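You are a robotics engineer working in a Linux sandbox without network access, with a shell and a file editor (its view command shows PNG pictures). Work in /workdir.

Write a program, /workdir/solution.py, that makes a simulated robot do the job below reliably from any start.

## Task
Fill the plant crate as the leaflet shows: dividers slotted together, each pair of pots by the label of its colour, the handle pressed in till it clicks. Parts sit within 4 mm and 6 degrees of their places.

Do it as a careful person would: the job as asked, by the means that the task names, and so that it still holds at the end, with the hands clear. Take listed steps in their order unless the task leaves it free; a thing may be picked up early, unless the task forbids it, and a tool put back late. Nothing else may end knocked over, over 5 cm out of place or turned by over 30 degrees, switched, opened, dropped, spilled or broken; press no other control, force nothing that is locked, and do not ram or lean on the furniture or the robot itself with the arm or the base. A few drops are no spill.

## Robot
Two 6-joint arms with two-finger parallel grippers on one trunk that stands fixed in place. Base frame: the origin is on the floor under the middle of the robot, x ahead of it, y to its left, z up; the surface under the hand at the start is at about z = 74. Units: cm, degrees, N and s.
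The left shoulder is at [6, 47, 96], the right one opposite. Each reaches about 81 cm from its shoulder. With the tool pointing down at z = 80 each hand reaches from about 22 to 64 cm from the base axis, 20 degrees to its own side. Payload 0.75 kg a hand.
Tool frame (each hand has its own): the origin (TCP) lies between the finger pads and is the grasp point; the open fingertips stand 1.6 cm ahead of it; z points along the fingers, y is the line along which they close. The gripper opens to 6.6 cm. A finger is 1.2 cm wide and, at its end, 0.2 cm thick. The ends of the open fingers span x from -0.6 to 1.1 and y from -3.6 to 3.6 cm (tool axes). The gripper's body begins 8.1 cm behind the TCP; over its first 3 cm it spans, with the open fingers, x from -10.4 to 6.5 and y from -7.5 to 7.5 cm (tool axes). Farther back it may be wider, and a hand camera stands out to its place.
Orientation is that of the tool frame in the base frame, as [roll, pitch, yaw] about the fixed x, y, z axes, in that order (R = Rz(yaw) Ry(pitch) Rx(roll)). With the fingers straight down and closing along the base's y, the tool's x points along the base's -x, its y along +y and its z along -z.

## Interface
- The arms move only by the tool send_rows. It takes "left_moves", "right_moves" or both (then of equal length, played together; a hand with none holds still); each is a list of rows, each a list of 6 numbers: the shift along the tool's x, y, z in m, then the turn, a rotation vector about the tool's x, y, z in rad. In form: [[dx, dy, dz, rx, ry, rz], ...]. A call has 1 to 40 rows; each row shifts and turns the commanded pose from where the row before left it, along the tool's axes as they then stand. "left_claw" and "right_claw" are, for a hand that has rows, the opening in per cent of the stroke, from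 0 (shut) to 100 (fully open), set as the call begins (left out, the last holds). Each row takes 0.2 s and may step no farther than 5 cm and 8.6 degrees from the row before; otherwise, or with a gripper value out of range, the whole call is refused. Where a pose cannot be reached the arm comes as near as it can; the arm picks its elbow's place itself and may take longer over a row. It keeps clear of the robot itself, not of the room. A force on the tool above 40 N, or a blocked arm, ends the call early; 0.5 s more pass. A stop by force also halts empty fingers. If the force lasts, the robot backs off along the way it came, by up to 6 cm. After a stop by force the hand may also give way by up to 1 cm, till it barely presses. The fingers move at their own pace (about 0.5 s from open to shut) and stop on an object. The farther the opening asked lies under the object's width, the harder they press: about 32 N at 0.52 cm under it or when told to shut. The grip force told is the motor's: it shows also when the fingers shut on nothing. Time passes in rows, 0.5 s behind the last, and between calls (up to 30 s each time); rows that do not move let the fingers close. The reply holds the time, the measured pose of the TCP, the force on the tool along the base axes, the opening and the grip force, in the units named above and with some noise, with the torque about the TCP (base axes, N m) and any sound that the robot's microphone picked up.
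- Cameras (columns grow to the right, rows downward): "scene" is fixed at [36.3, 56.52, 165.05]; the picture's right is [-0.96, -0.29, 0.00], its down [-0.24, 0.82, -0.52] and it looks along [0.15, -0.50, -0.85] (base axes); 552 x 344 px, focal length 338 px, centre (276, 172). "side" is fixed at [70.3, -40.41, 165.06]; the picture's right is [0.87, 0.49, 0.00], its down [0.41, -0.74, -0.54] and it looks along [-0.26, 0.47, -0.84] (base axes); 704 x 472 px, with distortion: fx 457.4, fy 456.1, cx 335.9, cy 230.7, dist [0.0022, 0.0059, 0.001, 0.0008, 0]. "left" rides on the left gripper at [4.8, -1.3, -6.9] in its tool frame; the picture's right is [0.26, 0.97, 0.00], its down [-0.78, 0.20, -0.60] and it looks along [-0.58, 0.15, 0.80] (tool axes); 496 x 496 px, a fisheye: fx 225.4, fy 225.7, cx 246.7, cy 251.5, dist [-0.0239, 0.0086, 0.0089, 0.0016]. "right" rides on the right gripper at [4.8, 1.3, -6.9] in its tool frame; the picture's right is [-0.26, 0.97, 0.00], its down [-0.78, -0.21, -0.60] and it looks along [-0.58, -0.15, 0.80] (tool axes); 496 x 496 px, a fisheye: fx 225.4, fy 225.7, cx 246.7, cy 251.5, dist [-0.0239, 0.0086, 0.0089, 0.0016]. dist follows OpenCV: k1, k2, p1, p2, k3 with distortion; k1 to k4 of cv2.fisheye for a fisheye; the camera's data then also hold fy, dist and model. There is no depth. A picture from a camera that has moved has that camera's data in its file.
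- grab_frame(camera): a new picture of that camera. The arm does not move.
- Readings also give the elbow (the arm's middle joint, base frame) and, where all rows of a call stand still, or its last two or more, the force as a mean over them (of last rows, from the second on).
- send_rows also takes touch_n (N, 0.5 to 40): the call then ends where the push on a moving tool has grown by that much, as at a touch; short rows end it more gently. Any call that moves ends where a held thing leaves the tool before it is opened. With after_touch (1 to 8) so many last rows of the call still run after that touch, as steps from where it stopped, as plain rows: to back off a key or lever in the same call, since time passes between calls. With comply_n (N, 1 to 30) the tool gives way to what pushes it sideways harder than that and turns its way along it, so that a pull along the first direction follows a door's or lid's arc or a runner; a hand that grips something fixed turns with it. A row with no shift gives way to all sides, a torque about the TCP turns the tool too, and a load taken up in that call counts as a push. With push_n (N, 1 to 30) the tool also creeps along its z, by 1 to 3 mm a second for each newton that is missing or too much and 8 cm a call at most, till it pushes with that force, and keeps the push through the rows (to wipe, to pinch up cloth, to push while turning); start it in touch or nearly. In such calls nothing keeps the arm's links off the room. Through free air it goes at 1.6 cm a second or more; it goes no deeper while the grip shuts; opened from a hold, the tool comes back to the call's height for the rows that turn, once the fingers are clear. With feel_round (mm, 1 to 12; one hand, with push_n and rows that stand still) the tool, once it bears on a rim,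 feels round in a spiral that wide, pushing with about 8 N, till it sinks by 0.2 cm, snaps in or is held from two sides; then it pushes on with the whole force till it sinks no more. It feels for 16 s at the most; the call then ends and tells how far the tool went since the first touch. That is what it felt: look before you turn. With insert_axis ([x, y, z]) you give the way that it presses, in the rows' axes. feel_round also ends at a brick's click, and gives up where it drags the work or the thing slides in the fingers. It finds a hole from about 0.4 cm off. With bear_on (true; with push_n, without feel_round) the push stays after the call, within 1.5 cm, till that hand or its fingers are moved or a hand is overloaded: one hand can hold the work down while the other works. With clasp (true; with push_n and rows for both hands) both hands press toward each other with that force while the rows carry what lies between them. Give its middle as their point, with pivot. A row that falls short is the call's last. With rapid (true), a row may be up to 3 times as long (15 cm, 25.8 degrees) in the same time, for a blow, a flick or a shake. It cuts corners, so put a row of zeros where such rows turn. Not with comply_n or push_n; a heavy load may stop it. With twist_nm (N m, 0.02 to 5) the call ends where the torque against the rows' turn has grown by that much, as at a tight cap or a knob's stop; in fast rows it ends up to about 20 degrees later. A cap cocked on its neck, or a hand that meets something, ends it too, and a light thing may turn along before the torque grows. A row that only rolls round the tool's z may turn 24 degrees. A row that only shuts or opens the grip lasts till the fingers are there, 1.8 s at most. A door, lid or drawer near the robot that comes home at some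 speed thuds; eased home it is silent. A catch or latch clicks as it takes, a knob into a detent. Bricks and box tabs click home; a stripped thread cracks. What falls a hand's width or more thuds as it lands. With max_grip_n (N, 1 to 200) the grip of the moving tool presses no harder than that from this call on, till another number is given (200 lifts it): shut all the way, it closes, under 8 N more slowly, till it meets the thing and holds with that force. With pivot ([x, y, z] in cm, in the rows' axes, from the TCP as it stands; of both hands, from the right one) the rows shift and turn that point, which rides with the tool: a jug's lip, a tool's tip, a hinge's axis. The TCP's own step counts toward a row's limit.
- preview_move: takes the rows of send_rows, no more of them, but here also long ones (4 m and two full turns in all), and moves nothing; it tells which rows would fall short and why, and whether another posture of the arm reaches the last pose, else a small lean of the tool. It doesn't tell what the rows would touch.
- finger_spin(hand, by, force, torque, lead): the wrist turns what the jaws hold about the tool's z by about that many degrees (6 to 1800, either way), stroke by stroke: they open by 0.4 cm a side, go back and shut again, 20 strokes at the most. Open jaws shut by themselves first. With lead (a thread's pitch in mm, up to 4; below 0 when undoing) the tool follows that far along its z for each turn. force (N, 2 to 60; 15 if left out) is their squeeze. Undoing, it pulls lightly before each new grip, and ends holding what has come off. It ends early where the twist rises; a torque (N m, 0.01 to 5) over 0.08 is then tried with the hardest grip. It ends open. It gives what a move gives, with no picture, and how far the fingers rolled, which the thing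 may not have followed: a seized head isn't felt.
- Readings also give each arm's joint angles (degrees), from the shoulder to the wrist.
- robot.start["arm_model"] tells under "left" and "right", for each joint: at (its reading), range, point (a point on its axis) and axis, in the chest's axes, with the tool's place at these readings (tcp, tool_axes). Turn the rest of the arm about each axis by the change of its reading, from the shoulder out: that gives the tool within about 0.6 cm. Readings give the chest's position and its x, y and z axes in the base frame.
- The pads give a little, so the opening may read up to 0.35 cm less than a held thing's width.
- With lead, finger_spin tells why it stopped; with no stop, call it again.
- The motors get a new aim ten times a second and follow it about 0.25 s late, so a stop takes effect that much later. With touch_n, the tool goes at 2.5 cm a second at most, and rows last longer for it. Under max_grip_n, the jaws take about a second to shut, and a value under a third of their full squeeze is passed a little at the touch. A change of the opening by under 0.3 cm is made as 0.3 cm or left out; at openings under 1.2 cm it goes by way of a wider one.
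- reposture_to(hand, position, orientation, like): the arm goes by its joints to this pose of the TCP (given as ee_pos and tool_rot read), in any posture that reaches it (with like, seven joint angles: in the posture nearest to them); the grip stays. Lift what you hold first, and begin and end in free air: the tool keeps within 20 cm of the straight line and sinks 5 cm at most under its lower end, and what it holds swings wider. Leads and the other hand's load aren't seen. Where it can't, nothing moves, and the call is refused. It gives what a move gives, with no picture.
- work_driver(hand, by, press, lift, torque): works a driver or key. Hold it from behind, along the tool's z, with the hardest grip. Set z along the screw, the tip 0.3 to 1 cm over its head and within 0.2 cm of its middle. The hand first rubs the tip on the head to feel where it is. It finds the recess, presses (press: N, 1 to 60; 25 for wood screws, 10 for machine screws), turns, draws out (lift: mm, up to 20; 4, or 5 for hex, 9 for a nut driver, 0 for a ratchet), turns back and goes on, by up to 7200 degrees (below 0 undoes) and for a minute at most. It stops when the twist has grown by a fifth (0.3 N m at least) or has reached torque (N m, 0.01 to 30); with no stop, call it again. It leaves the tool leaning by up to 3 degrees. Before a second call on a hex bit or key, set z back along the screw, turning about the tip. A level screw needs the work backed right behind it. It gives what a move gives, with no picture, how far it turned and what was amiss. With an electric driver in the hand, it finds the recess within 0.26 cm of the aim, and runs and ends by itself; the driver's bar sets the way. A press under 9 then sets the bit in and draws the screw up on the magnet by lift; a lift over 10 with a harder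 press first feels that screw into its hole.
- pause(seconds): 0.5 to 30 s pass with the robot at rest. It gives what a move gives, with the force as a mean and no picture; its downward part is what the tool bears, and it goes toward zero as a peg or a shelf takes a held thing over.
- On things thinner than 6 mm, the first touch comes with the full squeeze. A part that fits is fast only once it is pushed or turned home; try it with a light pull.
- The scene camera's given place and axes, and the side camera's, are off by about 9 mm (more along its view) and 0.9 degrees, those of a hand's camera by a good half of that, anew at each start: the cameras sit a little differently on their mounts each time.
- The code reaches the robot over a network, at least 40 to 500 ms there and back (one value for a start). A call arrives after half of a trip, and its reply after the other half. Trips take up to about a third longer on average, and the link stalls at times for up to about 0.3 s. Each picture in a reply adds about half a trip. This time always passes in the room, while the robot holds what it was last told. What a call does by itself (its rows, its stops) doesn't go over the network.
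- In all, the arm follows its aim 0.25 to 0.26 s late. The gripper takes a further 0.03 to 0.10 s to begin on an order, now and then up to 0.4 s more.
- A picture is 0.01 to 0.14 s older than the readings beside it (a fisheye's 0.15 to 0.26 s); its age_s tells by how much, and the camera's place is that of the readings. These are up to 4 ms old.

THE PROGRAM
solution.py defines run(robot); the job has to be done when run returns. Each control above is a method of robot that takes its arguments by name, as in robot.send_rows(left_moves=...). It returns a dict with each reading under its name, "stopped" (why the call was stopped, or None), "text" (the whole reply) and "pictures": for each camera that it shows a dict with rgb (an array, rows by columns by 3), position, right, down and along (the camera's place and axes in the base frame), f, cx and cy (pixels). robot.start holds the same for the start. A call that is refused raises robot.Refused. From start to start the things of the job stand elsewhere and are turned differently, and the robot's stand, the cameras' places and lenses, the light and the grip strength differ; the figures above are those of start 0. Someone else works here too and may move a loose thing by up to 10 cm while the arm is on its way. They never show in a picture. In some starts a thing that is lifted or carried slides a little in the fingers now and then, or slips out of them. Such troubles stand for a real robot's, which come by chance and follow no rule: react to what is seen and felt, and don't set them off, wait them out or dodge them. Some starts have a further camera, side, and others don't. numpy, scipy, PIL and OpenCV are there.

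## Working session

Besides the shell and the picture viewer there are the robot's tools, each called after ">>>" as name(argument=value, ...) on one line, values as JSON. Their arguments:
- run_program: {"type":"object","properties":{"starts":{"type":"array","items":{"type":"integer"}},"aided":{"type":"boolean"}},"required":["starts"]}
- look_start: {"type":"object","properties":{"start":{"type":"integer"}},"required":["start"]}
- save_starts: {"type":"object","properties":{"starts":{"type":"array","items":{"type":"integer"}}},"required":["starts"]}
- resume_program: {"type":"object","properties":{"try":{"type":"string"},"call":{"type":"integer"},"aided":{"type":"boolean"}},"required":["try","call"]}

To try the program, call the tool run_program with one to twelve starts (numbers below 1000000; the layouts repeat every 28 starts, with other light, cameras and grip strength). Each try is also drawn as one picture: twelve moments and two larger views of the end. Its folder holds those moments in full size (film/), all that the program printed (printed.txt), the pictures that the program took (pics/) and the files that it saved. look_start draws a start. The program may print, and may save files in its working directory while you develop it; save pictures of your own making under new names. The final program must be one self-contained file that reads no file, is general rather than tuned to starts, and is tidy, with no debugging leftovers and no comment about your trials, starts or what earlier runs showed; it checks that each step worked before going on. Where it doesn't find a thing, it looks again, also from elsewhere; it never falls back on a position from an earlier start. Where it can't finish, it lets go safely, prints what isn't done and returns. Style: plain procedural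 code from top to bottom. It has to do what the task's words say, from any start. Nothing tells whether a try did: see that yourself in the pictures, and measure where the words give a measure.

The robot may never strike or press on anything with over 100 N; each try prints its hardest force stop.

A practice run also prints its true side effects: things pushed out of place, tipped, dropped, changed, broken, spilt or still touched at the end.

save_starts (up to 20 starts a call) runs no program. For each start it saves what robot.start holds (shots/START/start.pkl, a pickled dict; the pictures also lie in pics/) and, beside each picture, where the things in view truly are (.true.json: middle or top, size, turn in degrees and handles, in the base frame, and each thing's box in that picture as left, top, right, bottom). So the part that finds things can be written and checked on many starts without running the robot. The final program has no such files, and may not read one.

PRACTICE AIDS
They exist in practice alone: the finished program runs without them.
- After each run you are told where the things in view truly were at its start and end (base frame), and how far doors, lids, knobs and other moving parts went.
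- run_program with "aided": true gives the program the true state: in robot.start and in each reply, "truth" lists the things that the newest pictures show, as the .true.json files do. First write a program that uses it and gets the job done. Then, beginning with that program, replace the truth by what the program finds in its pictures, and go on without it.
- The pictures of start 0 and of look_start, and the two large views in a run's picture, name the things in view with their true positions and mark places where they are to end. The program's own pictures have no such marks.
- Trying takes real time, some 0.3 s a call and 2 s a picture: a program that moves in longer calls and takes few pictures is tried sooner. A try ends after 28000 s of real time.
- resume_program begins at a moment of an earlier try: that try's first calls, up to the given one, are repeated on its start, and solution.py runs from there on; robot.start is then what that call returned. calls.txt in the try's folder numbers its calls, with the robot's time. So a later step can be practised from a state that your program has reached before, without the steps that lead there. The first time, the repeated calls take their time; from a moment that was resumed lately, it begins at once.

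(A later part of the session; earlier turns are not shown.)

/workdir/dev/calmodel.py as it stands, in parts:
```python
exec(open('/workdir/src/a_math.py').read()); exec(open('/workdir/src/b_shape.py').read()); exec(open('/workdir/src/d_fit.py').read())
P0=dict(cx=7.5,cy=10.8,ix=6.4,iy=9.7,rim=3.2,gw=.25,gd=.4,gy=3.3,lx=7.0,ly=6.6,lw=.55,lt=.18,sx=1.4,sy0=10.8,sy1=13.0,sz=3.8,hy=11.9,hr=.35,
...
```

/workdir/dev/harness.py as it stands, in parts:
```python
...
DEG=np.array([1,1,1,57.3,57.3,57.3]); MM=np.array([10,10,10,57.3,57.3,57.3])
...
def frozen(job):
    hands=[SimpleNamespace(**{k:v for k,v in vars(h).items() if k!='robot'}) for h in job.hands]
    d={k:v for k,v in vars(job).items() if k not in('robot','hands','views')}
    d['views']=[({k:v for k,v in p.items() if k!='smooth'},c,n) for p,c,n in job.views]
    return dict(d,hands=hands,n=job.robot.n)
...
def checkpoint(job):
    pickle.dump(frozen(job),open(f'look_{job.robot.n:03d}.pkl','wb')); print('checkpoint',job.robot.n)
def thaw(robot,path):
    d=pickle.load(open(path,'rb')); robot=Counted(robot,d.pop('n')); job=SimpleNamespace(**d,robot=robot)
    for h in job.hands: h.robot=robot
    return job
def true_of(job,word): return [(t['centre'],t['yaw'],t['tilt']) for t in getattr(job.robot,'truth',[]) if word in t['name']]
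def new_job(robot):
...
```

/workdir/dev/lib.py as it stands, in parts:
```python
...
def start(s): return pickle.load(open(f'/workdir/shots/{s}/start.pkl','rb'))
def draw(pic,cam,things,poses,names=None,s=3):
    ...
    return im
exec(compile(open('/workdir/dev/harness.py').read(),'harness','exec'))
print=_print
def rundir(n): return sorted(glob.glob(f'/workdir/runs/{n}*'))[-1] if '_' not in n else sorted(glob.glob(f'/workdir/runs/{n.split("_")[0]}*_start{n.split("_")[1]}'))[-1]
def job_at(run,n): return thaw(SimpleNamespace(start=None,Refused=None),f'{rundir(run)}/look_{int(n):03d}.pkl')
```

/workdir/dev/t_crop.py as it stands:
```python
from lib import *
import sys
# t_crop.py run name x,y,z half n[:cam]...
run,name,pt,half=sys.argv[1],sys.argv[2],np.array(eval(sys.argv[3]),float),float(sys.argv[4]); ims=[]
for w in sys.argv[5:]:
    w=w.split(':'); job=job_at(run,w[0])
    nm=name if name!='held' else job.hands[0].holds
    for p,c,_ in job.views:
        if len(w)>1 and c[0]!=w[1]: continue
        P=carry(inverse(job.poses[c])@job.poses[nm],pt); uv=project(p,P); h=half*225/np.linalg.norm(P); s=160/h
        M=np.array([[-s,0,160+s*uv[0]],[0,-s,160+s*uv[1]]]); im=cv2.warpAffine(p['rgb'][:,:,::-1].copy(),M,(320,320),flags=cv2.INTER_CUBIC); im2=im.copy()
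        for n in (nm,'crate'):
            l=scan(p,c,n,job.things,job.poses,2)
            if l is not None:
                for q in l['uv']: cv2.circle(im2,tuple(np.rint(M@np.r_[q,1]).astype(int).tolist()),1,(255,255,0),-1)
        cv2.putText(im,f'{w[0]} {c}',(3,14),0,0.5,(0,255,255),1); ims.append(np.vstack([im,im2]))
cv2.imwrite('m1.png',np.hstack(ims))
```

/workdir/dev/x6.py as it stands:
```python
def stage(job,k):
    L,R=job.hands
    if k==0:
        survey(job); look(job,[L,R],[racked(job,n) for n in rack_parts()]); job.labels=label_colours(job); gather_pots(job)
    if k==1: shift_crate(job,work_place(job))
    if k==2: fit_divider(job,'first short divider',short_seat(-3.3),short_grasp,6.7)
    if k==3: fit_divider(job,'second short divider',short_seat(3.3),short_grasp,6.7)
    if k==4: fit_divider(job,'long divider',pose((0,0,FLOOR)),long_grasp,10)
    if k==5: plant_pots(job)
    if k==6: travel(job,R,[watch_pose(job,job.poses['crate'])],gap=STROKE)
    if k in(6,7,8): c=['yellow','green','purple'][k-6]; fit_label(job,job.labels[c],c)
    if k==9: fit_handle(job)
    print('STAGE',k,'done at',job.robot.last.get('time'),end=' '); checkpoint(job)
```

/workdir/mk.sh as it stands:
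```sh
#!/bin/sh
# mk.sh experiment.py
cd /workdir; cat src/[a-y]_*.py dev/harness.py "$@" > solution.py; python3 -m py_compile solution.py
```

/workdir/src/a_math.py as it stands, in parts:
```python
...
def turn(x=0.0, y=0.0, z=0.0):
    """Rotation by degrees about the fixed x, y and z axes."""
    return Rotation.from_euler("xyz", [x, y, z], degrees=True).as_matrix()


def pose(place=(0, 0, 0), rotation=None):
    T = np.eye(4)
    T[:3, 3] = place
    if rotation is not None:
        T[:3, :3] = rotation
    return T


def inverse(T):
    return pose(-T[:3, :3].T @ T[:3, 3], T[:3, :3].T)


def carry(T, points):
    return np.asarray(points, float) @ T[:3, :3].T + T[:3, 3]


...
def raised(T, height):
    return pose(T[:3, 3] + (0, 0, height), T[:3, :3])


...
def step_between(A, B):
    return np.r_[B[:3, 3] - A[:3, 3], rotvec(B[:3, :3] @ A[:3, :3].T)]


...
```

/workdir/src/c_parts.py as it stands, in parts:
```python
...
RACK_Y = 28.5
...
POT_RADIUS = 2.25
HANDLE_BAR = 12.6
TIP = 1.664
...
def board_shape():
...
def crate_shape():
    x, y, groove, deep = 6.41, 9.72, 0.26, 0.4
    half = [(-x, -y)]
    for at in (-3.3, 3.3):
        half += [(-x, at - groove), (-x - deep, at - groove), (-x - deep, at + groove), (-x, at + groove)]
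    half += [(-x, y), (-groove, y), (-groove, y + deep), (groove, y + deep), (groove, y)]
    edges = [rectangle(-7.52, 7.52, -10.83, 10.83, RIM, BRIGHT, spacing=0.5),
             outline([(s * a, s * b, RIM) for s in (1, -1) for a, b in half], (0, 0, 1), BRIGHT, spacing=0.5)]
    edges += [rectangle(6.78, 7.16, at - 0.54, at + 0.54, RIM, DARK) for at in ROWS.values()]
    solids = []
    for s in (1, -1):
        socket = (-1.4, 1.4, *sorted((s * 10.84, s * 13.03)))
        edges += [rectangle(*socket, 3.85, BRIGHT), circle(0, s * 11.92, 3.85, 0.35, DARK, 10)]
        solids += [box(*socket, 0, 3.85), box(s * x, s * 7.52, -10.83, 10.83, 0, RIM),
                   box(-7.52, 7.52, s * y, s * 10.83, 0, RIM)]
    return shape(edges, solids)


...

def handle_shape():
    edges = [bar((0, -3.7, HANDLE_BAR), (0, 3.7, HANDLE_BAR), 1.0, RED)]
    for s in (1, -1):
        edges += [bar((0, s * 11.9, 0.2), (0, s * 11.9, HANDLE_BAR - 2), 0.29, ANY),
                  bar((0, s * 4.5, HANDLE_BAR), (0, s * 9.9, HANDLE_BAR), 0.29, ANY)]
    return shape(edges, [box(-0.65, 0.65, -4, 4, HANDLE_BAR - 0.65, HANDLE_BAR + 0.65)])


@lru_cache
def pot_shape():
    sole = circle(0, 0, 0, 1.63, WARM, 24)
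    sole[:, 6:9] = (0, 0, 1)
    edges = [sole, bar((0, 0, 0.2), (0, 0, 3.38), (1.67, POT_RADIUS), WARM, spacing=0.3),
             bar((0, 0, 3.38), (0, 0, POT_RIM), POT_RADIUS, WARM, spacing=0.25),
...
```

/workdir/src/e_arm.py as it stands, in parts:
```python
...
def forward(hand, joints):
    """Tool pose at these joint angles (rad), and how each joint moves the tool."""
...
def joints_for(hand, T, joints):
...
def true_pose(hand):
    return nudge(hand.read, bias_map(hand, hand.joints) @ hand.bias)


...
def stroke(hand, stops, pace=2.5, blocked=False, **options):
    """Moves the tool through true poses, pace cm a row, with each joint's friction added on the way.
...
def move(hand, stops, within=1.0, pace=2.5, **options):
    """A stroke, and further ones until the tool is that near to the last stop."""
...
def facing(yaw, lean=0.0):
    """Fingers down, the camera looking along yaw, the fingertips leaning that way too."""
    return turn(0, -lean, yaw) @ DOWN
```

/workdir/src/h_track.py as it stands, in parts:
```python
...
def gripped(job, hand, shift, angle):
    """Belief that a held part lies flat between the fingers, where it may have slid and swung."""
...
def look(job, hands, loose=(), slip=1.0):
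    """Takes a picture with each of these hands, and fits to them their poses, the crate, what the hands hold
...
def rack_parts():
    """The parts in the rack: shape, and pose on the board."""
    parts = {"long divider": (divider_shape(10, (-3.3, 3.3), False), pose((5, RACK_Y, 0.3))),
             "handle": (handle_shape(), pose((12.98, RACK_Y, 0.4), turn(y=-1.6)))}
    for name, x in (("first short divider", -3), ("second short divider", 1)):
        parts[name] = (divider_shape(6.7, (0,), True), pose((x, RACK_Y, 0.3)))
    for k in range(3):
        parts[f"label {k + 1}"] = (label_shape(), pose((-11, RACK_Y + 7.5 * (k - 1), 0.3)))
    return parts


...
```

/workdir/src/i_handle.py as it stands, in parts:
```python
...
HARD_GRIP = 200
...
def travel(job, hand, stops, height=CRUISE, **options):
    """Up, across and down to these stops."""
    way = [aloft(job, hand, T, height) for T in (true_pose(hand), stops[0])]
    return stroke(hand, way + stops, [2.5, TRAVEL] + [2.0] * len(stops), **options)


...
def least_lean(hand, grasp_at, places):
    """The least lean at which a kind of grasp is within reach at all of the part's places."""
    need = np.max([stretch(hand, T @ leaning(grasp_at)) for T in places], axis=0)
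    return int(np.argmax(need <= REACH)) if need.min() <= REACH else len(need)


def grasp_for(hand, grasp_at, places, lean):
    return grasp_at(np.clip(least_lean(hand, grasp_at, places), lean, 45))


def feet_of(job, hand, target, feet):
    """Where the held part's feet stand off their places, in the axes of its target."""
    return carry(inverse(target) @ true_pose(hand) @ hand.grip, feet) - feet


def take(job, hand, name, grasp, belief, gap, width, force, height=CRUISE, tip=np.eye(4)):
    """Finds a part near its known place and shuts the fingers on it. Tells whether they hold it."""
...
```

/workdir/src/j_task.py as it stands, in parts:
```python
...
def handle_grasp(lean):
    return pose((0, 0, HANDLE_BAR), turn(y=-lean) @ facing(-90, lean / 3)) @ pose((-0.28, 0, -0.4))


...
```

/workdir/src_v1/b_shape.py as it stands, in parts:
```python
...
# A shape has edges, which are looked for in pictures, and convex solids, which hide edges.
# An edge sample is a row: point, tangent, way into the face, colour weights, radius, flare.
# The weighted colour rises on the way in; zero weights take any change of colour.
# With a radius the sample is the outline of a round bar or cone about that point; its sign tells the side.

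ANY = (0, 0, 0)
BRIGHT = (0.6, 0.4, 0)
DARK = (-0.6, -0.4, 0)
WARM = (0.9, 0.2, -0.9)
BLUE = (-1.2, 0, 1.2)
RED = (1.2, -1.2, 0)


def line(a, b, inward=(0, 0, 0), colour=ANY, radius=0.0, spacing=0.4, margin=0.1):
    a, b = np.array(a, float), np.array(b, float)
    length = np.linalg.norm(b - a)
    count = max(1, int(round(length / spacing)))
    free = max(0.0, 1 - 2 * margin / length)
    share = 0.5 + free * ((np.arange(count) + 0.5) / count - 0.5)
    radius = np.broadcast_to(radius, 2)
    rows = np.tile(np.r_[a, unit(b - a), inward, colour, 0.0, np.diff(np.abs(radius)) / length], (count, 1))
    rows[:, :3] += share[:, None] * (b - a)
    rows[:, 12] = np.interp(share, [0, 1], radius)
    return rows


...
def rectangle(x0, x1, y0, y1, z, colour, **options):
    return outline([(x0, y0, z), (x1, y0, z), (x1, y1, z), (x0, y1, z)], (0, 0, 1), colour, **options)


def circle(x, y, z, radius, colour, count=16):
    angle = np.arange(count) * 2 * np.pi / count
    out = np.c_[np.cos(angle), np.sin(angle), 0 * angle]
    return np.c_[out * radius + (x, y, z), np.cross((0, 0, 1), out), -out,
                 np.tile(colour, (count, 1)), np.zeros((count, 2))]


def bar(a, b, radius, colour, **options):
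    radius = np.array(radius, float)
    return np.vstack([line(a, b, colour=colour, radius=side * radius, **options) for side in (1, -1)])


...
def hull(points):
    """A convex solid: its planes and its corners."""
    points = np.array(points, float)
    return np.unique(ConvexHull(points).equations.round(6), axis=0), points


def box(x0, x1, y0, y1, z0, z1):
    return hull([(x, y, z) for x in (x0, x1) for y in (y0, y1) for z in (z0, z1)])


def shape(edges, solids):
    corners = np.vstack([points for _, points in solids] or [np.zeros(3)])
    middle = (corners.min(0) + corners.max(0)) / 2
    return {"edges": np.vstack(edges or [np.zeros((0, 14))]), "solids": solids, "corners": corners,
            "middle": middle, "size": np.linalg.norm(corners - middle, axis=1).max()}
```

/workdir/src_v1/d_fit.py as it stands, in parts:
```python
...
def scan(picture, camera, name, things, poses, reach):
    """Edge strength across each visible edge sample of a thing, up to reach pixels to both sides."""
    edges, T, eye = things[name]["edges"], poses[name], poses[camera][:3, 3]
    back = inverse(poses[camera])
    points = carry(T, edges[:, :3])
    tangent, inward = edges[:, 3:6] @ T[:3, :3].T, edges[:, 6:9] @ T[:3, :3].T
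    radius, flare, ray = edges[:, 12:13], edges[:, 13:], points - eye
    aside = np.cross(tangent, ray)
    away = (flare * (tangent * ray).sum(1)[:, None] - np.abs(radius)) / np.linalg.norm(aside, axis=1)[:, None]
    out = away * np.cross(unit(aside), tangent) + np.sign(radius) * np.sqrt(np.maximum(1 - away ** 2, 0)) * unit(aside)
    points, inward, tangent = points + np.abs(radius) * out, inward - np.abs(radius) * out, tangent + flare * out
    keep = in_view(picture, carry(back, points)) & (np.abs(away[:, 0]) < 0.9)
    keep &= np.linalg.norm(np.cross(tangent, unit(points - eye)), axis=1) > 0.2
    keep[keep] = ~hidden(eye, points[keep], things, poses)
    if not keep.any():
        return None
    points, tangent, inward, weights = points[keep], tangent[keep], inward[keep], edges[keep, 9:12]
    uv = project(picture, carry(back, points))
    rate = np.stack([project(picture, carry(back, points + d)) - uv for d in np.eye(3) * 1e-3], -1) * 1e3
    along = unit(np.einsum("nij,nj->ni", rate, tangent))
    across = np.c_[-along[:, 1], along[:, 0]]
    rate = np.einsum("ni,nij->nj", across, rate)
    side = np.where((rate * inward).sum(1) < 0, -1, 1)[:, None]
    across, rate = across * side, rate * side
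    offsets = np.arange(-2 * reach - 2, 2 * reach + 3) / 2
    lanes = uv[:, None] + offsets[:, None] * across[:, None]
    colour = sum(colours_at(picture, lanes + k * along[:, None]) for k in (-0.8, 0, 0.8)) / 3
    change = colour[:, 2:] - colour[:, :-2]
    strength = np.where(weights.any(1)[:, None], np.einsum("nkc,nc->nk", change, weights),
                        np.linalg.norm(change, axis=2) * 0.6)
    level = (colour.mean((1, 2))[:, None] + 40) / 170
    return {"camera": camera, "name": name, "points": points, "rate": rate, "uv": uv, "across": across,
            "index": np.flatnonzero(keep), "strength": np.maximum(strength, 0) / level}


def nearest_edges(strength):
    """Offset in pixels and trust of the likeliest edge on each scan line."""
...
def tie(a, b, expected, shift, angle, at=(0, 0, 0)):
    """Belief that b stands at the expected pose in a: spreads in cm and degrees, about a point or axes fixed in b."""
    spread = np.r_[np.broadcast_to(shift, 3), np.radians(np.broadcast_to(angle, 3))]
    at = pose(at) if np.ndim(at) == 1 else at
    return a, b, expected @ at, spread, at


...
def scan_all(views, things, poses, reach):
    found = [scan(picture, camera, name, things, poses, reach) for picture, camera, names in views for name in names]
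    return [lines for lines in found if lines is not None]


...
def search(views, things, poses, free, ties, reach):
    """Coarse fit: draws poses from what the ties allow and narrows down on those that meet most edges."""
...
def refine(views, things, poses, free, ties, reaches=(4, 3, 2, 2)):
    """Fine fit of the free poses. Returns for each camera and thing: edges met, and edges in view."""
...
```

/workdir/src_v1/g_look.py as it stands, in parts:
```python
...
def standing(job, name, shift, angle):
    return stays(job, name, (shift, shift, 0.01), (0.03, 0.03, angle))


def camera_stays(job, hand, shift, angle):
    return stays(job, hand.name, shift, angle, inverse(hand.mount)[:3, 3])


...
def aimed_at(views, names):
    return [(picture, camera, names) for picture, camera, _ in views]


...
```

View /workdir/dev/m1.png

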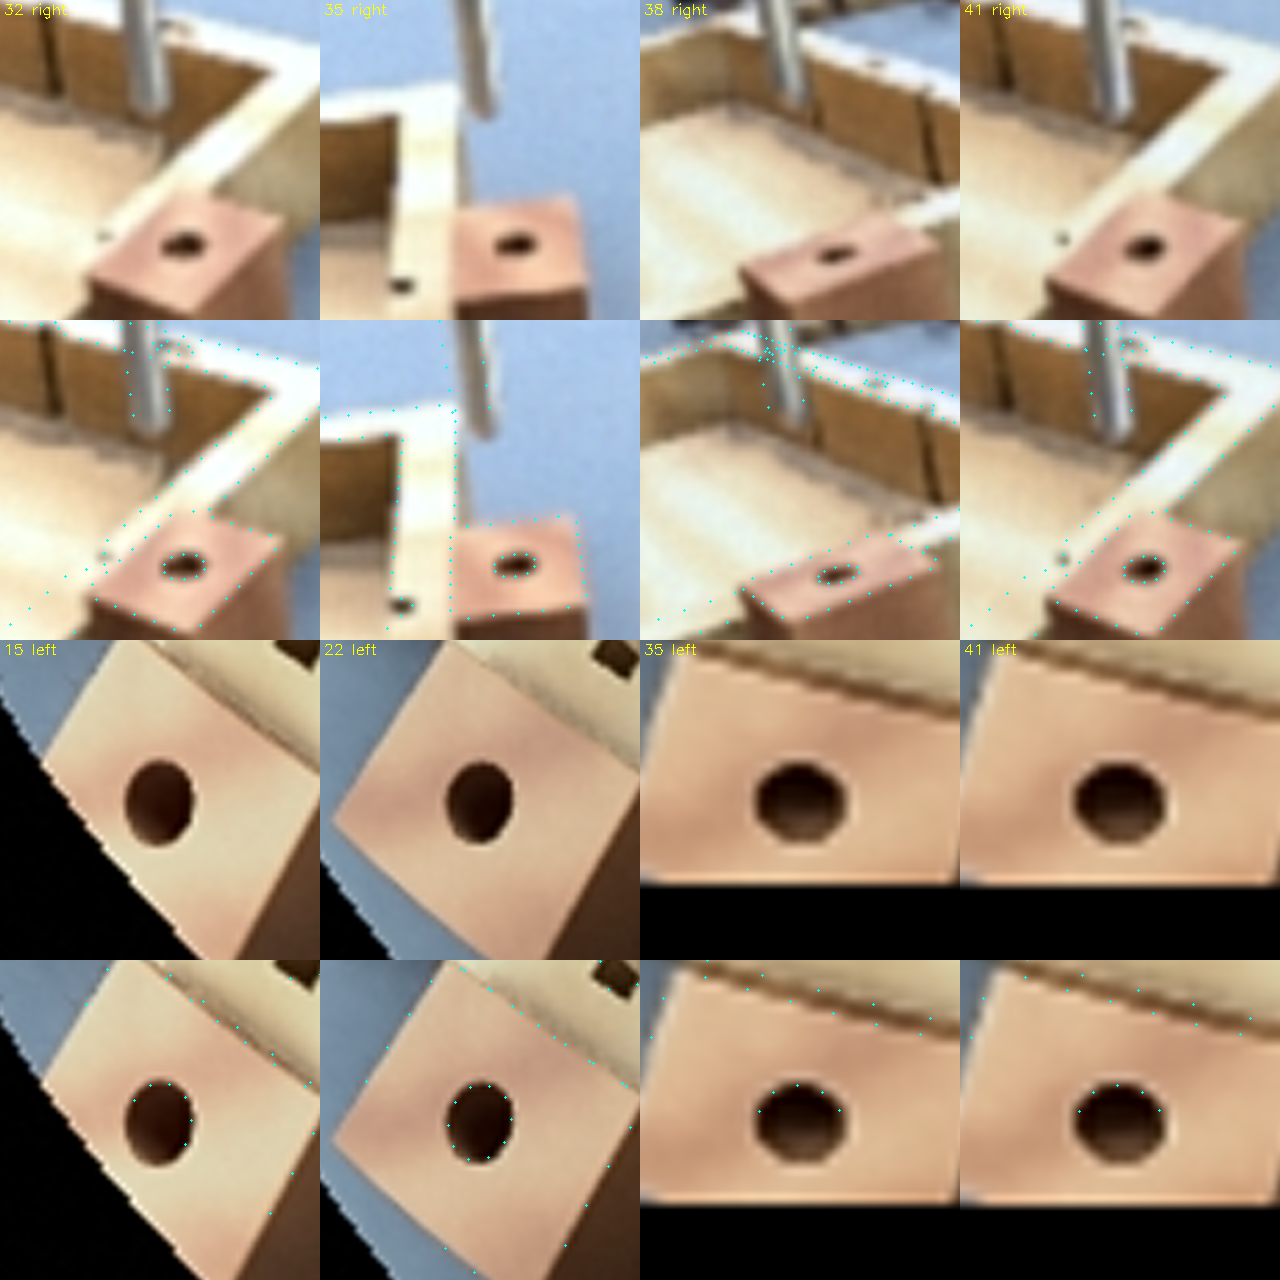

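```bash
cd /workdir && python3 - <<'E'
import re
p='src/b_shape.py'; s=open(p).read()
s=s.replace('''# An edge sample is a row: point, tangent, way into the face, colour weights, radius, flare.
# The weighted colour rises on the way in; zero weights take any change of colour.
''','''# An edge sample is a row: point, tangent, way into the face, kind of colour change on that way, radius, flare.
''')
s=s.replace('''ANY = (0, 0, 0)
BRIGHT = (0.6, 0.4, 0)
DARK = (-0.6, -0.4, 0)
WARM = (0.9, 0.2, -0.9)
BLUE = (-1.2, 0, 1.2)
RED = (1.2, -1.2, 0)
''','''ANY, BRIGHT, DARK, WARM, BLUE, RED, STEEL = range(7)


def edge_strength(kind, change):
    """How strongly these changes of colour are of their kinds."""
    red, green, blue = np.moveaxis(change, -1, 0)
    light = 0.6 * red + 0.4 * green
    return np.choose(kind, [0.6 * np.linalg.norm(change, axis=-1), light, -light, 0.9 * (red - blue) + 0.2 * green,
                            1.2 * (blue - red), 1.2 * (red - green), np.hypot(1.2 * (blue - red), 0.1 * light)])
''')
s=s.replace("rows[:, 12] = np.interp","rows[:, 10] = np.interp")
s=s.replace('''    return np.c_[out * radius + (x, y, z), np.cross((0, 0, 1), out), -out,
                 np.tile(colour, (count, 1)), np.zeros((count, 2))]
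''','''    return np.c_[out * radius + (x, y, z), np.cross((0, 0, 1), out), -out, np.tile((colour, 0, 0), (count, 1))]


def placed(T, edges):
    return np.c_[carry(T, edges[:, :3]), edges[:, 3:6] @ T[:3, :3].T, edges[:, 6:9] @ T[:3, :3].T, edges[:, 9:]]
''')
s=s.replace("np.zeros((0, 14))","np.zeros((0, 12))")
open(p,'w').write(s)
p='src/d_fit.py'; s=open(p).read()
s=s.replace('''    edges, T, eye = things[name]["edges"], poses[name], poses[camera][:3, 3]
    back = inverse(poses[camera])
    points = carry(T, edges[:, :3])
    tangent, inward = edges[:, 3:6] @ T[:3, :3].T, edges[:, 6:9] @ T[:3, :3].T
    radius, flare, ray = edges[:, 12:13], edges[:, 13:], points - eye
''','''    points, tangent, inward, kind, radius, flare = np.hsplit(placed(poses[name], things[name]["edges"]), (3, 6, 9, 10, 11))
    eye, back = poses[camera][:3, 3], inverse(poses[camera])
    ray = points - eye
''')
s=s.replace("points, tangent, inward, weights = points[keep], tangent[keep], inward[keep], edges[keep, 9:12]","points, tangent, inward, kind = points[keep], tangent[keep], inward[keep], kind[keep].astype(int)")
s=s.replace('''    change = colour[:, 2:] - colour[:, :-2]
    strength = np.where(weights.any(1)[:, None], np.einsum("nkc,nc->nk", change, weights),
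                        np.linalg.norm(change, axis=2) * 0.6)
''','''    strength = edge_strength(kind, colour[:, 2:] - colour[:, :-2])
''')
open(p,'w').write(s)
p='src/c_parts.py'; s=open(p).read()
a=s.index('def handle_shape'); b=s.index('@lru_cache\ndef pot_shape')
s=s[:a]+'''def handle_shape(rb=0.98, hb=4.5, rw=0.29, S=11.9, rc=2.0, z0=0.0, re=0.88):
    edges, rings = [bar((0, -hb + 0.2, HANDLE_BAR), (0, hb - 0.2, HANDLE_BAR), rb, RED)], []
    for s in (1, -1):
        bend = [(0, s * (S - rc + rc * np.cos(a)), HANDLE_BAR - rc + rc * np.sin(a)) for a in np.linspace(0, np.pi / 2, 5)]
        wire = [(0, s * S, z0 + 0.3)] + bend + [(0, s * (hb + 0.1), HANDLE_BAR)]
        edges += [bar(a, b, rw, STEEL) for a, b in zip(wire, wire[1:])]
        edges += [line(centre - way, centre + way, colour=STEEL, radius=side * rw, spacing=0.05, margin=0)
                  for centre in [np.array((0, s * S, z0 + rw))] for way in np.eye(3)[:2] * 0.05 for side in (1, -1)][:0]
        end = pose((0, s * hb, HANDLE_BAR), turn(x=90))
        edges.append(placed(end, circle(0, 0, 0, re, ANY)))
        rings.append(placed(end, circle(0, 0, 0, re, ANY, 10))[:, :3])
    return shape(edges, [hull(np.vstack(rings))])


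'''+s[b:]
s=s.replace("HANDLE_BAR = 12.6","HANDLE_BAR = 12.5")
open(p,'w').write(s)
p='dev/harness.py'; s=open(p).read()
s=s.replace("    for h in job.hands: h.robot=robot\n    return job","""    for h in job.hands: h.robot=robot
    job.things.update({n:f for n,(f,_) in rack_parts().items()}); job.things.update(board=board_shape(),crate=crate_shape()); job.things.update({n:pot_shape() for n in job.pots if n in job.things})
    return job""")
open(p,'w').write(s)
E
grep -n "tuple\|colour" src/c_parts.py | head; cd dev; cat > cal7.py <<'E'
from lib import *
import sys
sets=[]
for run,ns in(('025_3',(32,35,38,41)),('025_21',(55,58,61,64)),('025_3',(24,27,10)),('025_21',(47,50,10))):
    views=[];poses={};things={}
    for n in ns:
        try: job=job_at(run,n)
        except Exception as e: print(run,n,'none'); continue
        first=not poses
        if first: poses={k:job.poses[k] for k in('board','crate','handle')}; things={k:job.things[k] for k in('board','crate')}
        rack=len(ns)==3
        for p,c,_ in job.views:
            if c=='left' and not first and not rack: continue
            if c=='right' and rack: continue
            if rack and n==ns[1]: continue
            k=f'{c}{n}'; poses[k]=job.poses[c] if rack else poses['crate']@inverse(job.poses['crate'])@job.poses[c]; views.append((p,k,['board','crate','handle'] if first or not rack else ['board','handle']))
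            things['g'+k]=job.things[c]; poses['g'+k]=poses[k]
    sets.append((views,things,poses))
def score(p,keep=False):
    tot=0;cnt=0
    for views,things,poses in sets:
        things['handle']=handle_shape(**p); P=poses if keep else dict(poses); free=['handle']+[v[1] for v in views]
        ties=[tie('board',k,inverse(P['board'])@P[k],0.3 if k=='handle' else 0.05,2 if k=='handle' else 0.15,(0,0,12.5) if k=='handle' else (0,0,0)) for k in free]
        if keep: search(aimed_at(views,['handle']),things,P,['handle'],ties[:1],20)
        t=refine(views,things,P,free,ties,(6,4,3,2) if keep else (3,2))
        if keep: print({k[0]:v for k,v in t.items() if k[1]=='handle'})
        for l in scan_all(aimed_at(views,['handle']),things,P,3):
            o,t=nearest_edges(l['strength']); tot+=(t*np.exp(-o**2/0.5)).sum(); cnt+=len(o)
    return tot/cnt
p=dict(rb=.98,hb=4.5,rw=.29,S=11.9,rc=2.0,re=.88); st=dict(rb=.02,hb=.08,rw=.012,S=.05,rc=.15,re=.04)
for it in range(3):
    print(score(p,True),p)
    for k in p:
        vals=p[k]+st[k]*np.arange(-2,3); sc=[score({**p,k:v}) for v in vals]; p[k]=round(float(vals[np.argmax(sc)]),3)
        if it==2: print(k,vals,np.round(sc,3).tolist())
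print(score(p,True),p)
for views,things,poses in sets[2:]: print(step_between(poses['board']@pose((13,RACK_Y,0)),poses['handle'])*DEG)
ims=[draw(v[0],v[1],s[1],s[2],['handle'],s=2.5)[::-1,::-1][250:] for s,i in((sets[0],0),(sets[3],0),(sets[1],1)) for v in [s[0][i]]]
cv2.imwrite('m1.png',np.hstack([i[:,350:900] for i in ims]))
E
time python3 cal7.py
```

```text
47:def plate(corners, thickness, pieces, colour):
49:    edges = [outline([(x, y, z) for y, z in corners], (1, 0, 0), colour, spacing=0.25)
74:        edges += [line(centre - way, centre + way, colour=STEEL, radius=side * rw, spacing=0.05, margin=0)
{'left32': (63, 115), 'right32': (55, 83), 'right35': (71, 120), 'right38': (56, 103), 'right41': (46, 77)}
{'left55': (32, 60), 'right55': (17, 67), 'right58': (75, 118), 'right61': (45, 80), 'right64': (92, 126)}
{'left24': (139, 168), 'left10': (99, 116)}
{'left47': (153, 199), 'left10': (86, 136)}
0.2886019806538815 {'rb': 0.98, 'hb': 4.5, 'rw': 0.29, 'S': 11.9, 'rc': 2.0, 're': 0.88}
{'left32': (68, 115), 'right32': (58, 83), 'right35': (65, 120), 'right38': (50, 103), 'right41': (49, 77)}
{'left55': (42, 59), 'right55': (21, 67), 'right58': (80, 118), 'right61': (41, 80), 'right64': (99, 126)}
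{'left24': (145, 167), 'left10': (97, 116)}
{'left47': (150, 196), 'left10': (87, 136)}
0.30383896579678255 {'rb': 0.98, 'hb': 4.5, 'rw': 0.302, 'S': 11.95, 'rc': 2.0, 're': 0.8}
{'left32': (69, 116), 'right32': (57, 83), 'right35': (65, 120), 'right38': (50, 103), 'right41': (50, 77)}
{'left55': (42, 59), 'right55': (22, 67), 'right58': (78, 118), 'right61': (41, 80), 'right64': (98, 126)}
{'left24': (145, 167), 'left10': (97, 116)}
{'left47': (152, 195), 'left10': (88, 136)}
0.3063042472692934 {'rb': 0.98, 'hb': 4.5, 'rw': 0.302, 'S': 11.95, 'rc': 2.0, 're': 0.8}
rb [0.94 0.96 0.98 1.   1.02] [0.285, 0.3, 0.307, 0.307, 0.294]
hb [4.34 4.42 4.5  4.58 4.66] [0.288, 0.293, 0.307, 0.302, 0.292]
rw [0.28 0.29 0.3  0.31 0.33] [0.292, 0.304, 0.307, 0.302, 0.288]
S [11.85 11.9  11.95 12.   12.05] [0.302, 0.307, 0.307, 0.304, 0.298]
rc [1.7  1.85 2.   2.15 2.3 ] [0.298, 0.305, 0.307, 0.304, 0.301]
re [0.72 0.76 0.8  0.84 0.88] [0.3, 0.304, 0.307, 0.305, 0.301]
{'left32': (66, 117), 'right32': (56, 83), 'right35': (67, 120), 'right38': (49, 104), 'right41': (47, 77)}
{'left55': (41, 60), 'right55': (21, 67), 'right58': (83, 118), 'right61': (44, 80), 'right64': (105, 126)}
{'left24': (146, 168), 'left10': (98, 116)}
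{'left47': (157, 199), 'left10': (84, 136)}
0.3072497700281145 {'rb': 0.98, 'hb': 4.5, 'rw': 0.302, 'S': 11.9, 'rc': 2.0, 're': 0.8}
[ 0.02  0.07  0.56  0.16 -2.24  0.08]
[-0.01 -0.02  0.62  0.23 -1.88  0.1 ]
real	0m26.343s
user	0m50.999s
sys	0m0.162s
```

View /workdir/dev/m1.png

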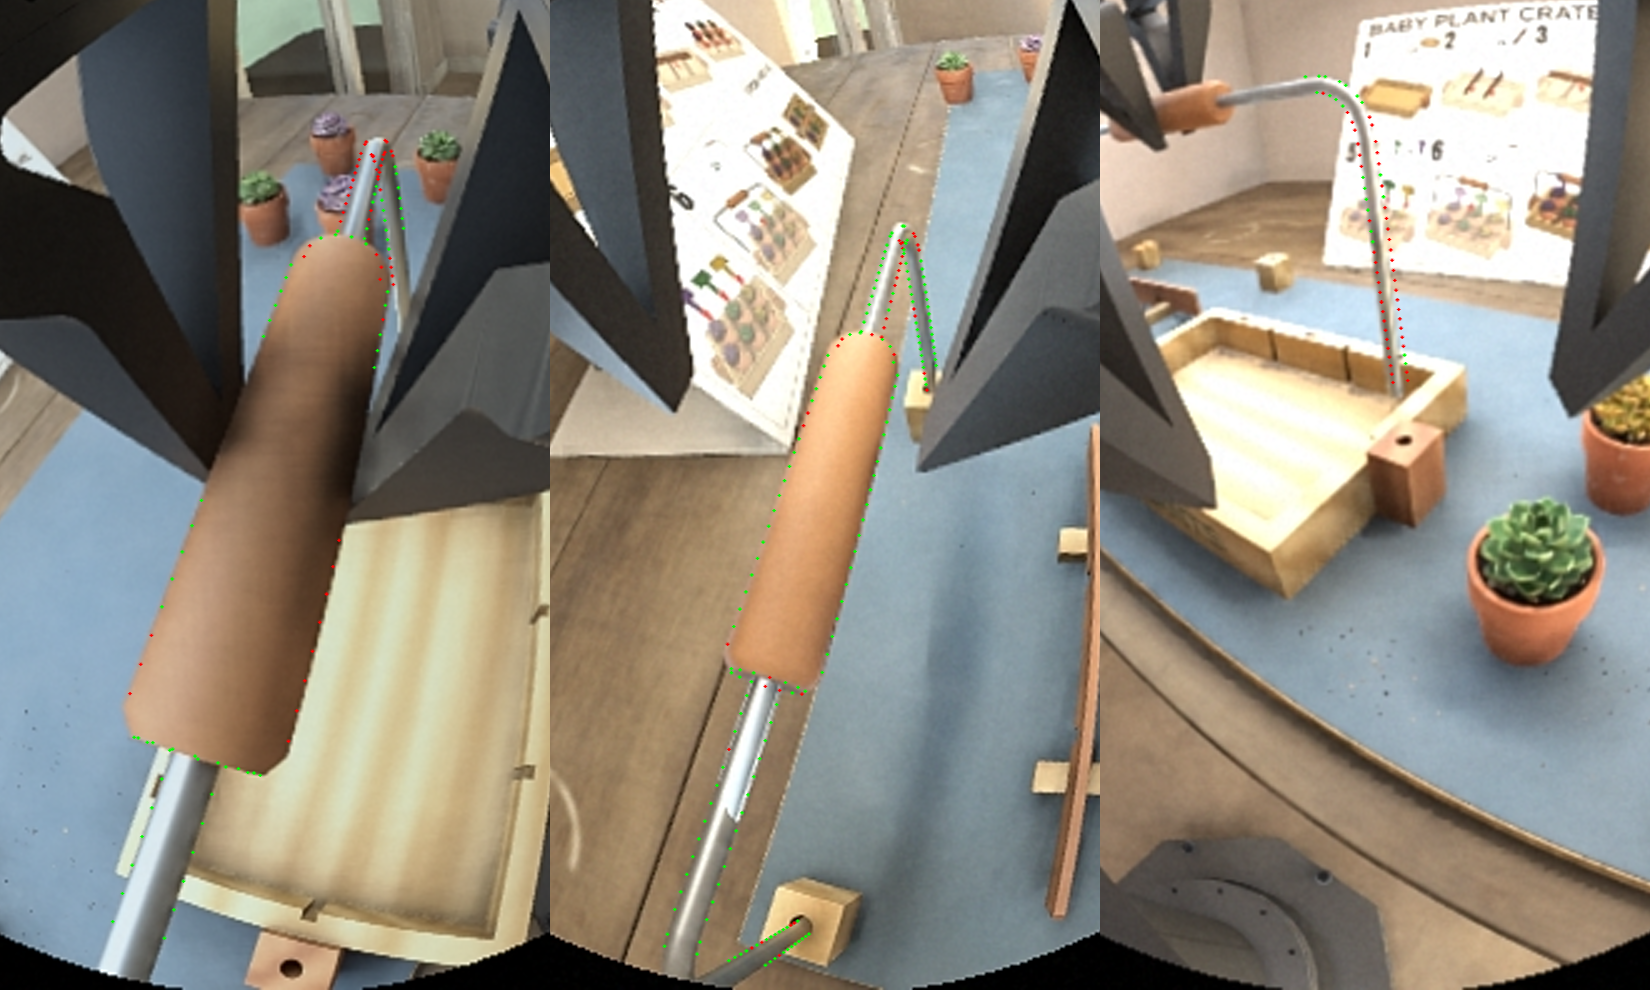

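```bash
cd /workdir && python3 - <<'E'
p='src/c_parts.py'; s=open(p).read()
a=s.index('def handle_shape'); b=s.index('@lru_cache\ndef pot_shape')
s=s[:a]+'''def handle_shape():
    edges, ends, solids = [bar((0, -4.3, HANDLE_BAR), (0, 4.3, HANDLE_BAR), 0.99, RED)], [], []
    for s in (1, -1):
        bend = [(0, s * (HANDLE_LEG - 2 + 2 * np.cos(angle)), HANDLE_BAR - 2 + 2 * np.sin(angle))
                for angle in np.linspace(0, np.pi / 2, 5)]
        wire = [(0, s * HANDLE_LEG, 0.2)] + bend + [(0, s * 4.6, HANDLE_BAR)]
        ends.append(placed(pose((0, s * 4.5, HANDLE_BAR), turn(x=90)), circle(0, 0, 0, 0.82, ANY, 12)))
        edges += [bar(a, b, 0.3, STEEL) for a, b in zip(wire, wire[1:])] + [circle(*wire[0][:2], 0.1, 0.25, STEEL, 12)]
        solids.append(hull(np.vstack([circle(*point, 0.29, ANY, 6)[:, :3] for point in wire[:2]])))
    return shape(edges + ends, solids + [hull(np.vstack(ends)[:, :3])])


'''+s[b:]
s=s.replace("HANDLE_BAR = 12.5\n","HANDLE_BAR = 12.6\nHANDLE_LEG = 11.92\nSOCKET_TOP = 3.85\n")
s=s.replace("rectangle(*socket, 3.85, BRIGHT), circle(0, s * 11.92, 3.85, 0.35, DARK, 10)","rectangle(*socket, SOCKET_TOP, BRIGHT), circle(0, s * HANDLE_LEG, SOCKET_TOP, 0.36, DARK, 10)").replace("box(*socket, 0, 3.85)","box(*socket, 0, SOCKET_TOP)")
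open(p,'w').write(s)
p='src/h_track.py'; s=open(p).read()
s=s.replace("pose((12.98, RACK_Y, 0.4), turn(y=-1.6))","pose((13, RACK_Y, 0.45), turn(y=-2))")
open(p,'w').write(s)
E
cd dev; cat > t_h2.py <<'E'
from lib import *
for run,ns in(('025_3',(32,35,38,41)),('025_21',(55,58,61,64))):
  for n in ns:
    job=job_at(run,n); P=job.poses; L,R=job.hands
    free=['left','right','crate','handle']
    ties=[camera_stays(job,h,0.3,0.9) for h in job.hands]+[standing(job,'crate',0.4,1.5),gripped(job,L,0.3,3)]
    search(aimed_at(job.views,['handle']),job.things,P,['handle'],ties[-1:],20)
    t=refine(aimed_at(job.views,['board','crate','handle']),job.things,P,free,ties,(5,3,2,2))
    print(run,n,{k[0][0]+k[1][:2]:v for k,v in t.items()},(carry(inverse(P['crate'])@P['handle'],[(0,11.92,0),(0,-11.92,0)])-[(0,11.92,3.85),(0,-11.92,3.85)]).ravel()*10)
    pickle.dump(frozen(job),open(f'{rundir(run)}/look_{900+n}.pkl','wb'))
E
python3 t_h2.py; python3 t_crop.py 025_21 handle 0,-11.9,1 3.6 955:r 958:r 961:r 964:r
```

```text
025_3 32 {'lbo': (69, 82), 'lcr': (143, 165), 'lha': (71, 106), 'rbo': (163, 208), 'rcr': (185, 219), 'rha': (100, 147)} [-0.08  1.97 24.73 -0.46  1.97 25.88]
025_3 35 {'lbo': (69, 82), 'lcr': (145, 165), 'lha': (71, 106), 'rbo': (145, 151), 'rcr': (256, 303), 'rha': (72, 127)} [-0.58  1.99 24.63 -0.85  1.99 25.51]
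025_3 38 {'lbo': (70, 82), 'lcr': (146, 166), 'lha': (73, 106), 'rbo': (165, 217), 'rcr': (172, 234), 'rha': (126, 246)} [-1.17  2.5  24.9  -0.98  2.5  25.73]
025_3 41 {'lbo': (69, 82), 'lcr': (144, 166), 'lha': (70, 106), 'rbo': (159, 206), 'rcr': (185, 219), 'rha': (116, 146)} [-0.6   2.07 25.26 -0.35  2.08 26.74]
025_21 55 {'lbo': (73, 74), 'lcr': (226, 243), 'lha': (47, 62), 'rbo': (124, 135), 'rcr': (155, 215), 'rha': (102, 138)} [-2.01  0.76 22.6  -1.65  0.76 21.25]
025_21 58 {'lbo': (73, 74), 'lcr': (224, 241), 'lha': (49, 63), 'rbo': (157, 185), 'rcr': (237, 304), 'rha': (82, 125)} [-0.26  0.18 22.7  -0.5   0.18 22.04]
025_21 61 {'lbo': (72, 73), 'lcr': (243, 244), 'lha': (48, 64), 'rbo': (136, 190), 'rcr': (123, 230), 'rha': (118, 240)} [ 4.26  0.52 24.45  2.85  0.53 22.59]
025_21 64 {'lbo': (73, 73), 'lcr': (244, 245), 'lha': (50, 64), 'rbo': (149, 166), 'rcr': (132, 219), 'rha': (123, 140)} [ 4.35  0.22 24.72  2.94  0.23 23.49]
```

View /workdir/dev/m1.png

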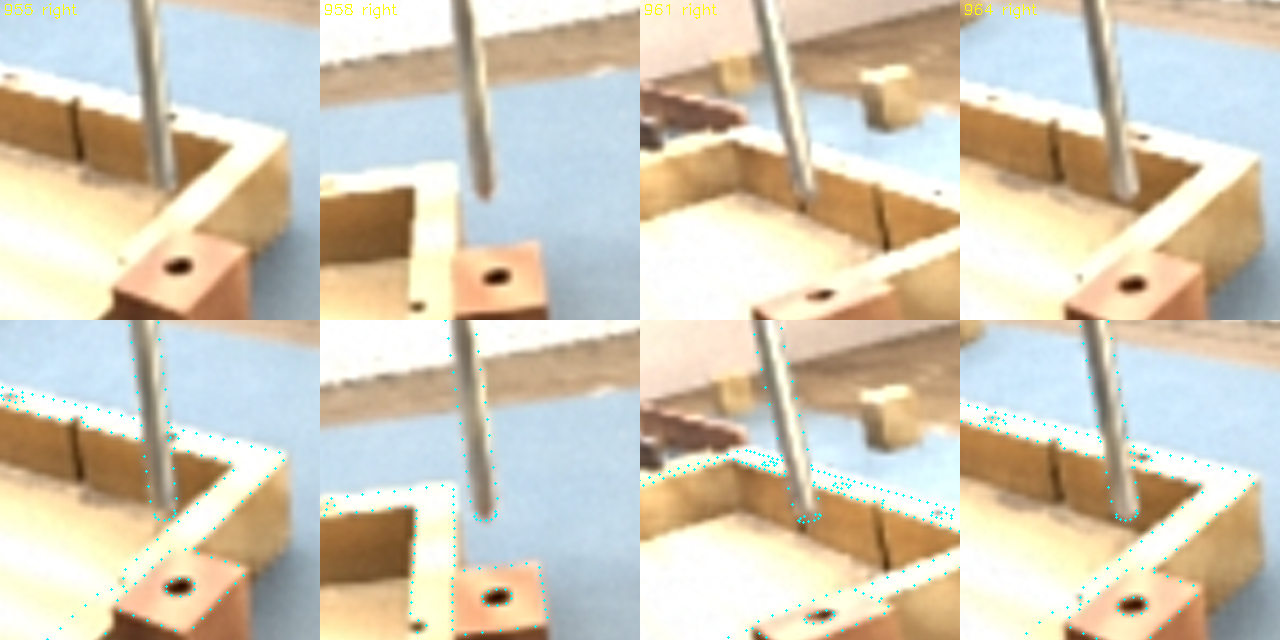

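```bash
cd /workdir && python3 - <<'E'
p='src/j_task.py'; s=open(p).read()
s=s.replace("return pose((0, 0, HANDLE_BAR), turn(y=-lean) @ facing(-90, lean / 3)) @ pose((-0.28, 0, -0.4))","return pose((0, 1.0, HANDLE_BAR), turn(y=-lean) @ facing(-90, -4)) @ pose((-0.28, 0, -0.2))")
open(p,'w').write(s)
E
cat > dev/x11.py <<'E'
def run(robot):
    job=thaw(robot,'/workdir/runs/025_start3/look_022.pkl' if robot.start['time']<75 else '/workdir/runs/025_start21/look_045.pkl'); L,R=job.hands
    name='handle'; mouth=pose((0,0,SOCKET_TOP)); feet=np.array([(0,HANDLE_LEG,0),(0,-HANDLE_LEG,0)])
    job.poses[name]=job.poses['board']@rack_parts()[name][1]
    def off(): return (feet_of(job,L,job.poses['crate']@mouth,feet)*10).ravel().round(1)
    def at(x,y,z): return job.poses['crate']@mouth@pose((x,y,z))@inverse(L.grip)
    grasp=grasp_for(L,handle_grasp,[raised(job.poses[name],3.2),job.poses['crate']@mouth],15)
    print('lean',least_lean(L,handle_grasp,[raised(job.poses[name],3.2)]),least_lean(L,handle_grasp,[job.poses['crate']@mouth]))
    print(take(job,L,name,grasp,racked,4.5,1.7,HARD_GRIP))
    stroke(L,[raised(true_pose(L),3.6)],0.7)
    travel(job,L,[at(0,0,1.5)])
    look(job,[L,R],slip=2); checkpoint(job)
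    log=[]
    for k in range(5):
        move(L,[at(0,0,0.5)],0.15,0.5); print(k,'hover',off()); look(job,[L,R]); print('   seen',off())
        stroke(L,[at(0,0,-1.0)],0.25,True); print('   down',off()); look(job,[L,R]); print('   seen',off())
        if k==4: break
        L.aim=L.read; stroke(L,[raised(true_pose(L),1.5-off()[2]/10)],0.7,True)
    checkpoint(job)
    if off()[[2,5]].max()<-4:
        for z in (-2,-3,-4,-5,-6,-7,-8):
            r=stroke(L,[at(0,0,z)],0.4,True); print('   press',z,off(),r['left_contact_force'],r['text'][-200:] if 'ound' in r['text'] else '')
            log.append((joints_for(L,L.command,L.joints)-L.joints,forward(L,L.joints)[1],r['left_contact_force'],r['left_ft_torque']))
            look(job,[L,R]); print('   seen',off(),true_of(job,'handle'))
            if r['short']: break
        pickle.dump(log,open('press.pkl','wb'))
E
./mk.sh dev/x6.py dev/x11.py; sed -n 20,24p runs/025_start3/calls.txt | cut -c1-100; ls runs/025_start21; sed -n 43,47p runs/025_start21/calls.txt | cut -c1-100
```

```text
20 37.0 s send_rows
21 37.2 s grab_frame
22 37.4 s grab_frame
23 41.7 s send_rows
24 41.9 s grab_frame
calls.txt
film
film.png
look_010.pkl
look_012.pkl
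look_014.pkl
look_017.pkl
look_019.pkl
look_023.pkl
look_025.pkl
look_029.pkl
look_031.pkl
look_035.pkl
look_038.pkl
look_045.pkl
look_047.pkl
look_050.pkl
look_052.pkl
look_055.pkl
look_058.pkl
look_061.pkl
look_064.pkl
look_955.pkl
look_958.pkl
look_961.pkl
look_964.pkl
pics
printed.txt
solution.py
43 75.7 s send_rows
44 75.9 s grab_frame
45 76.0 s grab_frame
46 80.3 s send_rows
47 80.5 s grab_frame
```

>>> resume_program(try="025_start3", call=22, aided=true)

```text
start 3: the program ran to its end; ended at 117 s after 68 calls; force stops 0; side effects: crate handle is still touched; picture: runs/026_start3/film.png
truly, at the start (base frame, cm): short divider middle [49.5, 28.3, 76.8], turned -90.0 degrees; short divider middle [53.5, 28.3, 76.8], turned -90.0 degrees; long divider middle [57.5, 28.3, 76.8], turned -90.0 degrees; potted purple pup middle [56.5, -28.7, 78.3], turned -90.0 degrees; potted purple pup middle [62.9, -42.1, 78.3], turned -112.0 degrees; purple label middle [41.5, 20.8, 79.8], turned -90.0 degrees; potted green pup middle [51.1, -38.3, 78.3], turned -12.0 degrees; potted green pup middle [64.3, -29.1, 78.3], turned -67.0 degrees; green label middle [41.5, 35.8, 79.8], turned -90.0 degrees; potted yellow pup middle [41.5, -32.5, 78.3], turned 58.0 degrees; potted yellow pup middle [40.2, -20.9, 78.3], turned -131.0 degrees; yellow label middle [41.5, 28.3, 79.8], turned -90.0 degrees; crate handle middle [65.3, 28.3, 82.4], turned -90.0 degrees; blue potting board middle [52.5, -0.2, 76.1], turned -90.0 degrees; plant crate middle [57.0, -0.2, 77.1], turned -90.0 degrees
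truly, at the end (base frame, cm): short divider middle [49.5, 28.3, 76.8], turned -90.0 degrees; short divider middle [53.5, 28.3, 76.8], turned -90.0 degrees; long divider middle [57.5, 28.3, 76.8], turned -90.0 degrees; potted purple pup middle [56.5, -28.7, 78.3], turned -90.0 degrees; potted purple pup middle [62.9, -42.1, 78.3], turned -112.0 degrees; purple label middle [41.5, 20.8, 79.8], turned -90.0 degrees; potted green pup middle [51.1, -38.3, 78.3], turned -12.0 degrees; potted green pup middle [64.3, -29.1, 78.3], turned -67.0 degrees; green label middle [41.5, 35.8, 79.8], turned -90.0 degrees; potted yellow pup middle [41.5, -32.5, 78.3], turned 58.0 degrees; potted yellow pup middle [40.2, -20.9, 78.3], turned -131.0 degrees; yellow label middle [41.5, 28.3, 79.8], turned -90.0 degrees; crate handle middle [43.7, 1.1, 83.6], turned -77.0 degrees; plant crate middle [43.7, 1.1, 77.1], turned -77.0 degrees; blue potting board middle [52.5, -0.2, 76.1], turned -90.0 degrees
```

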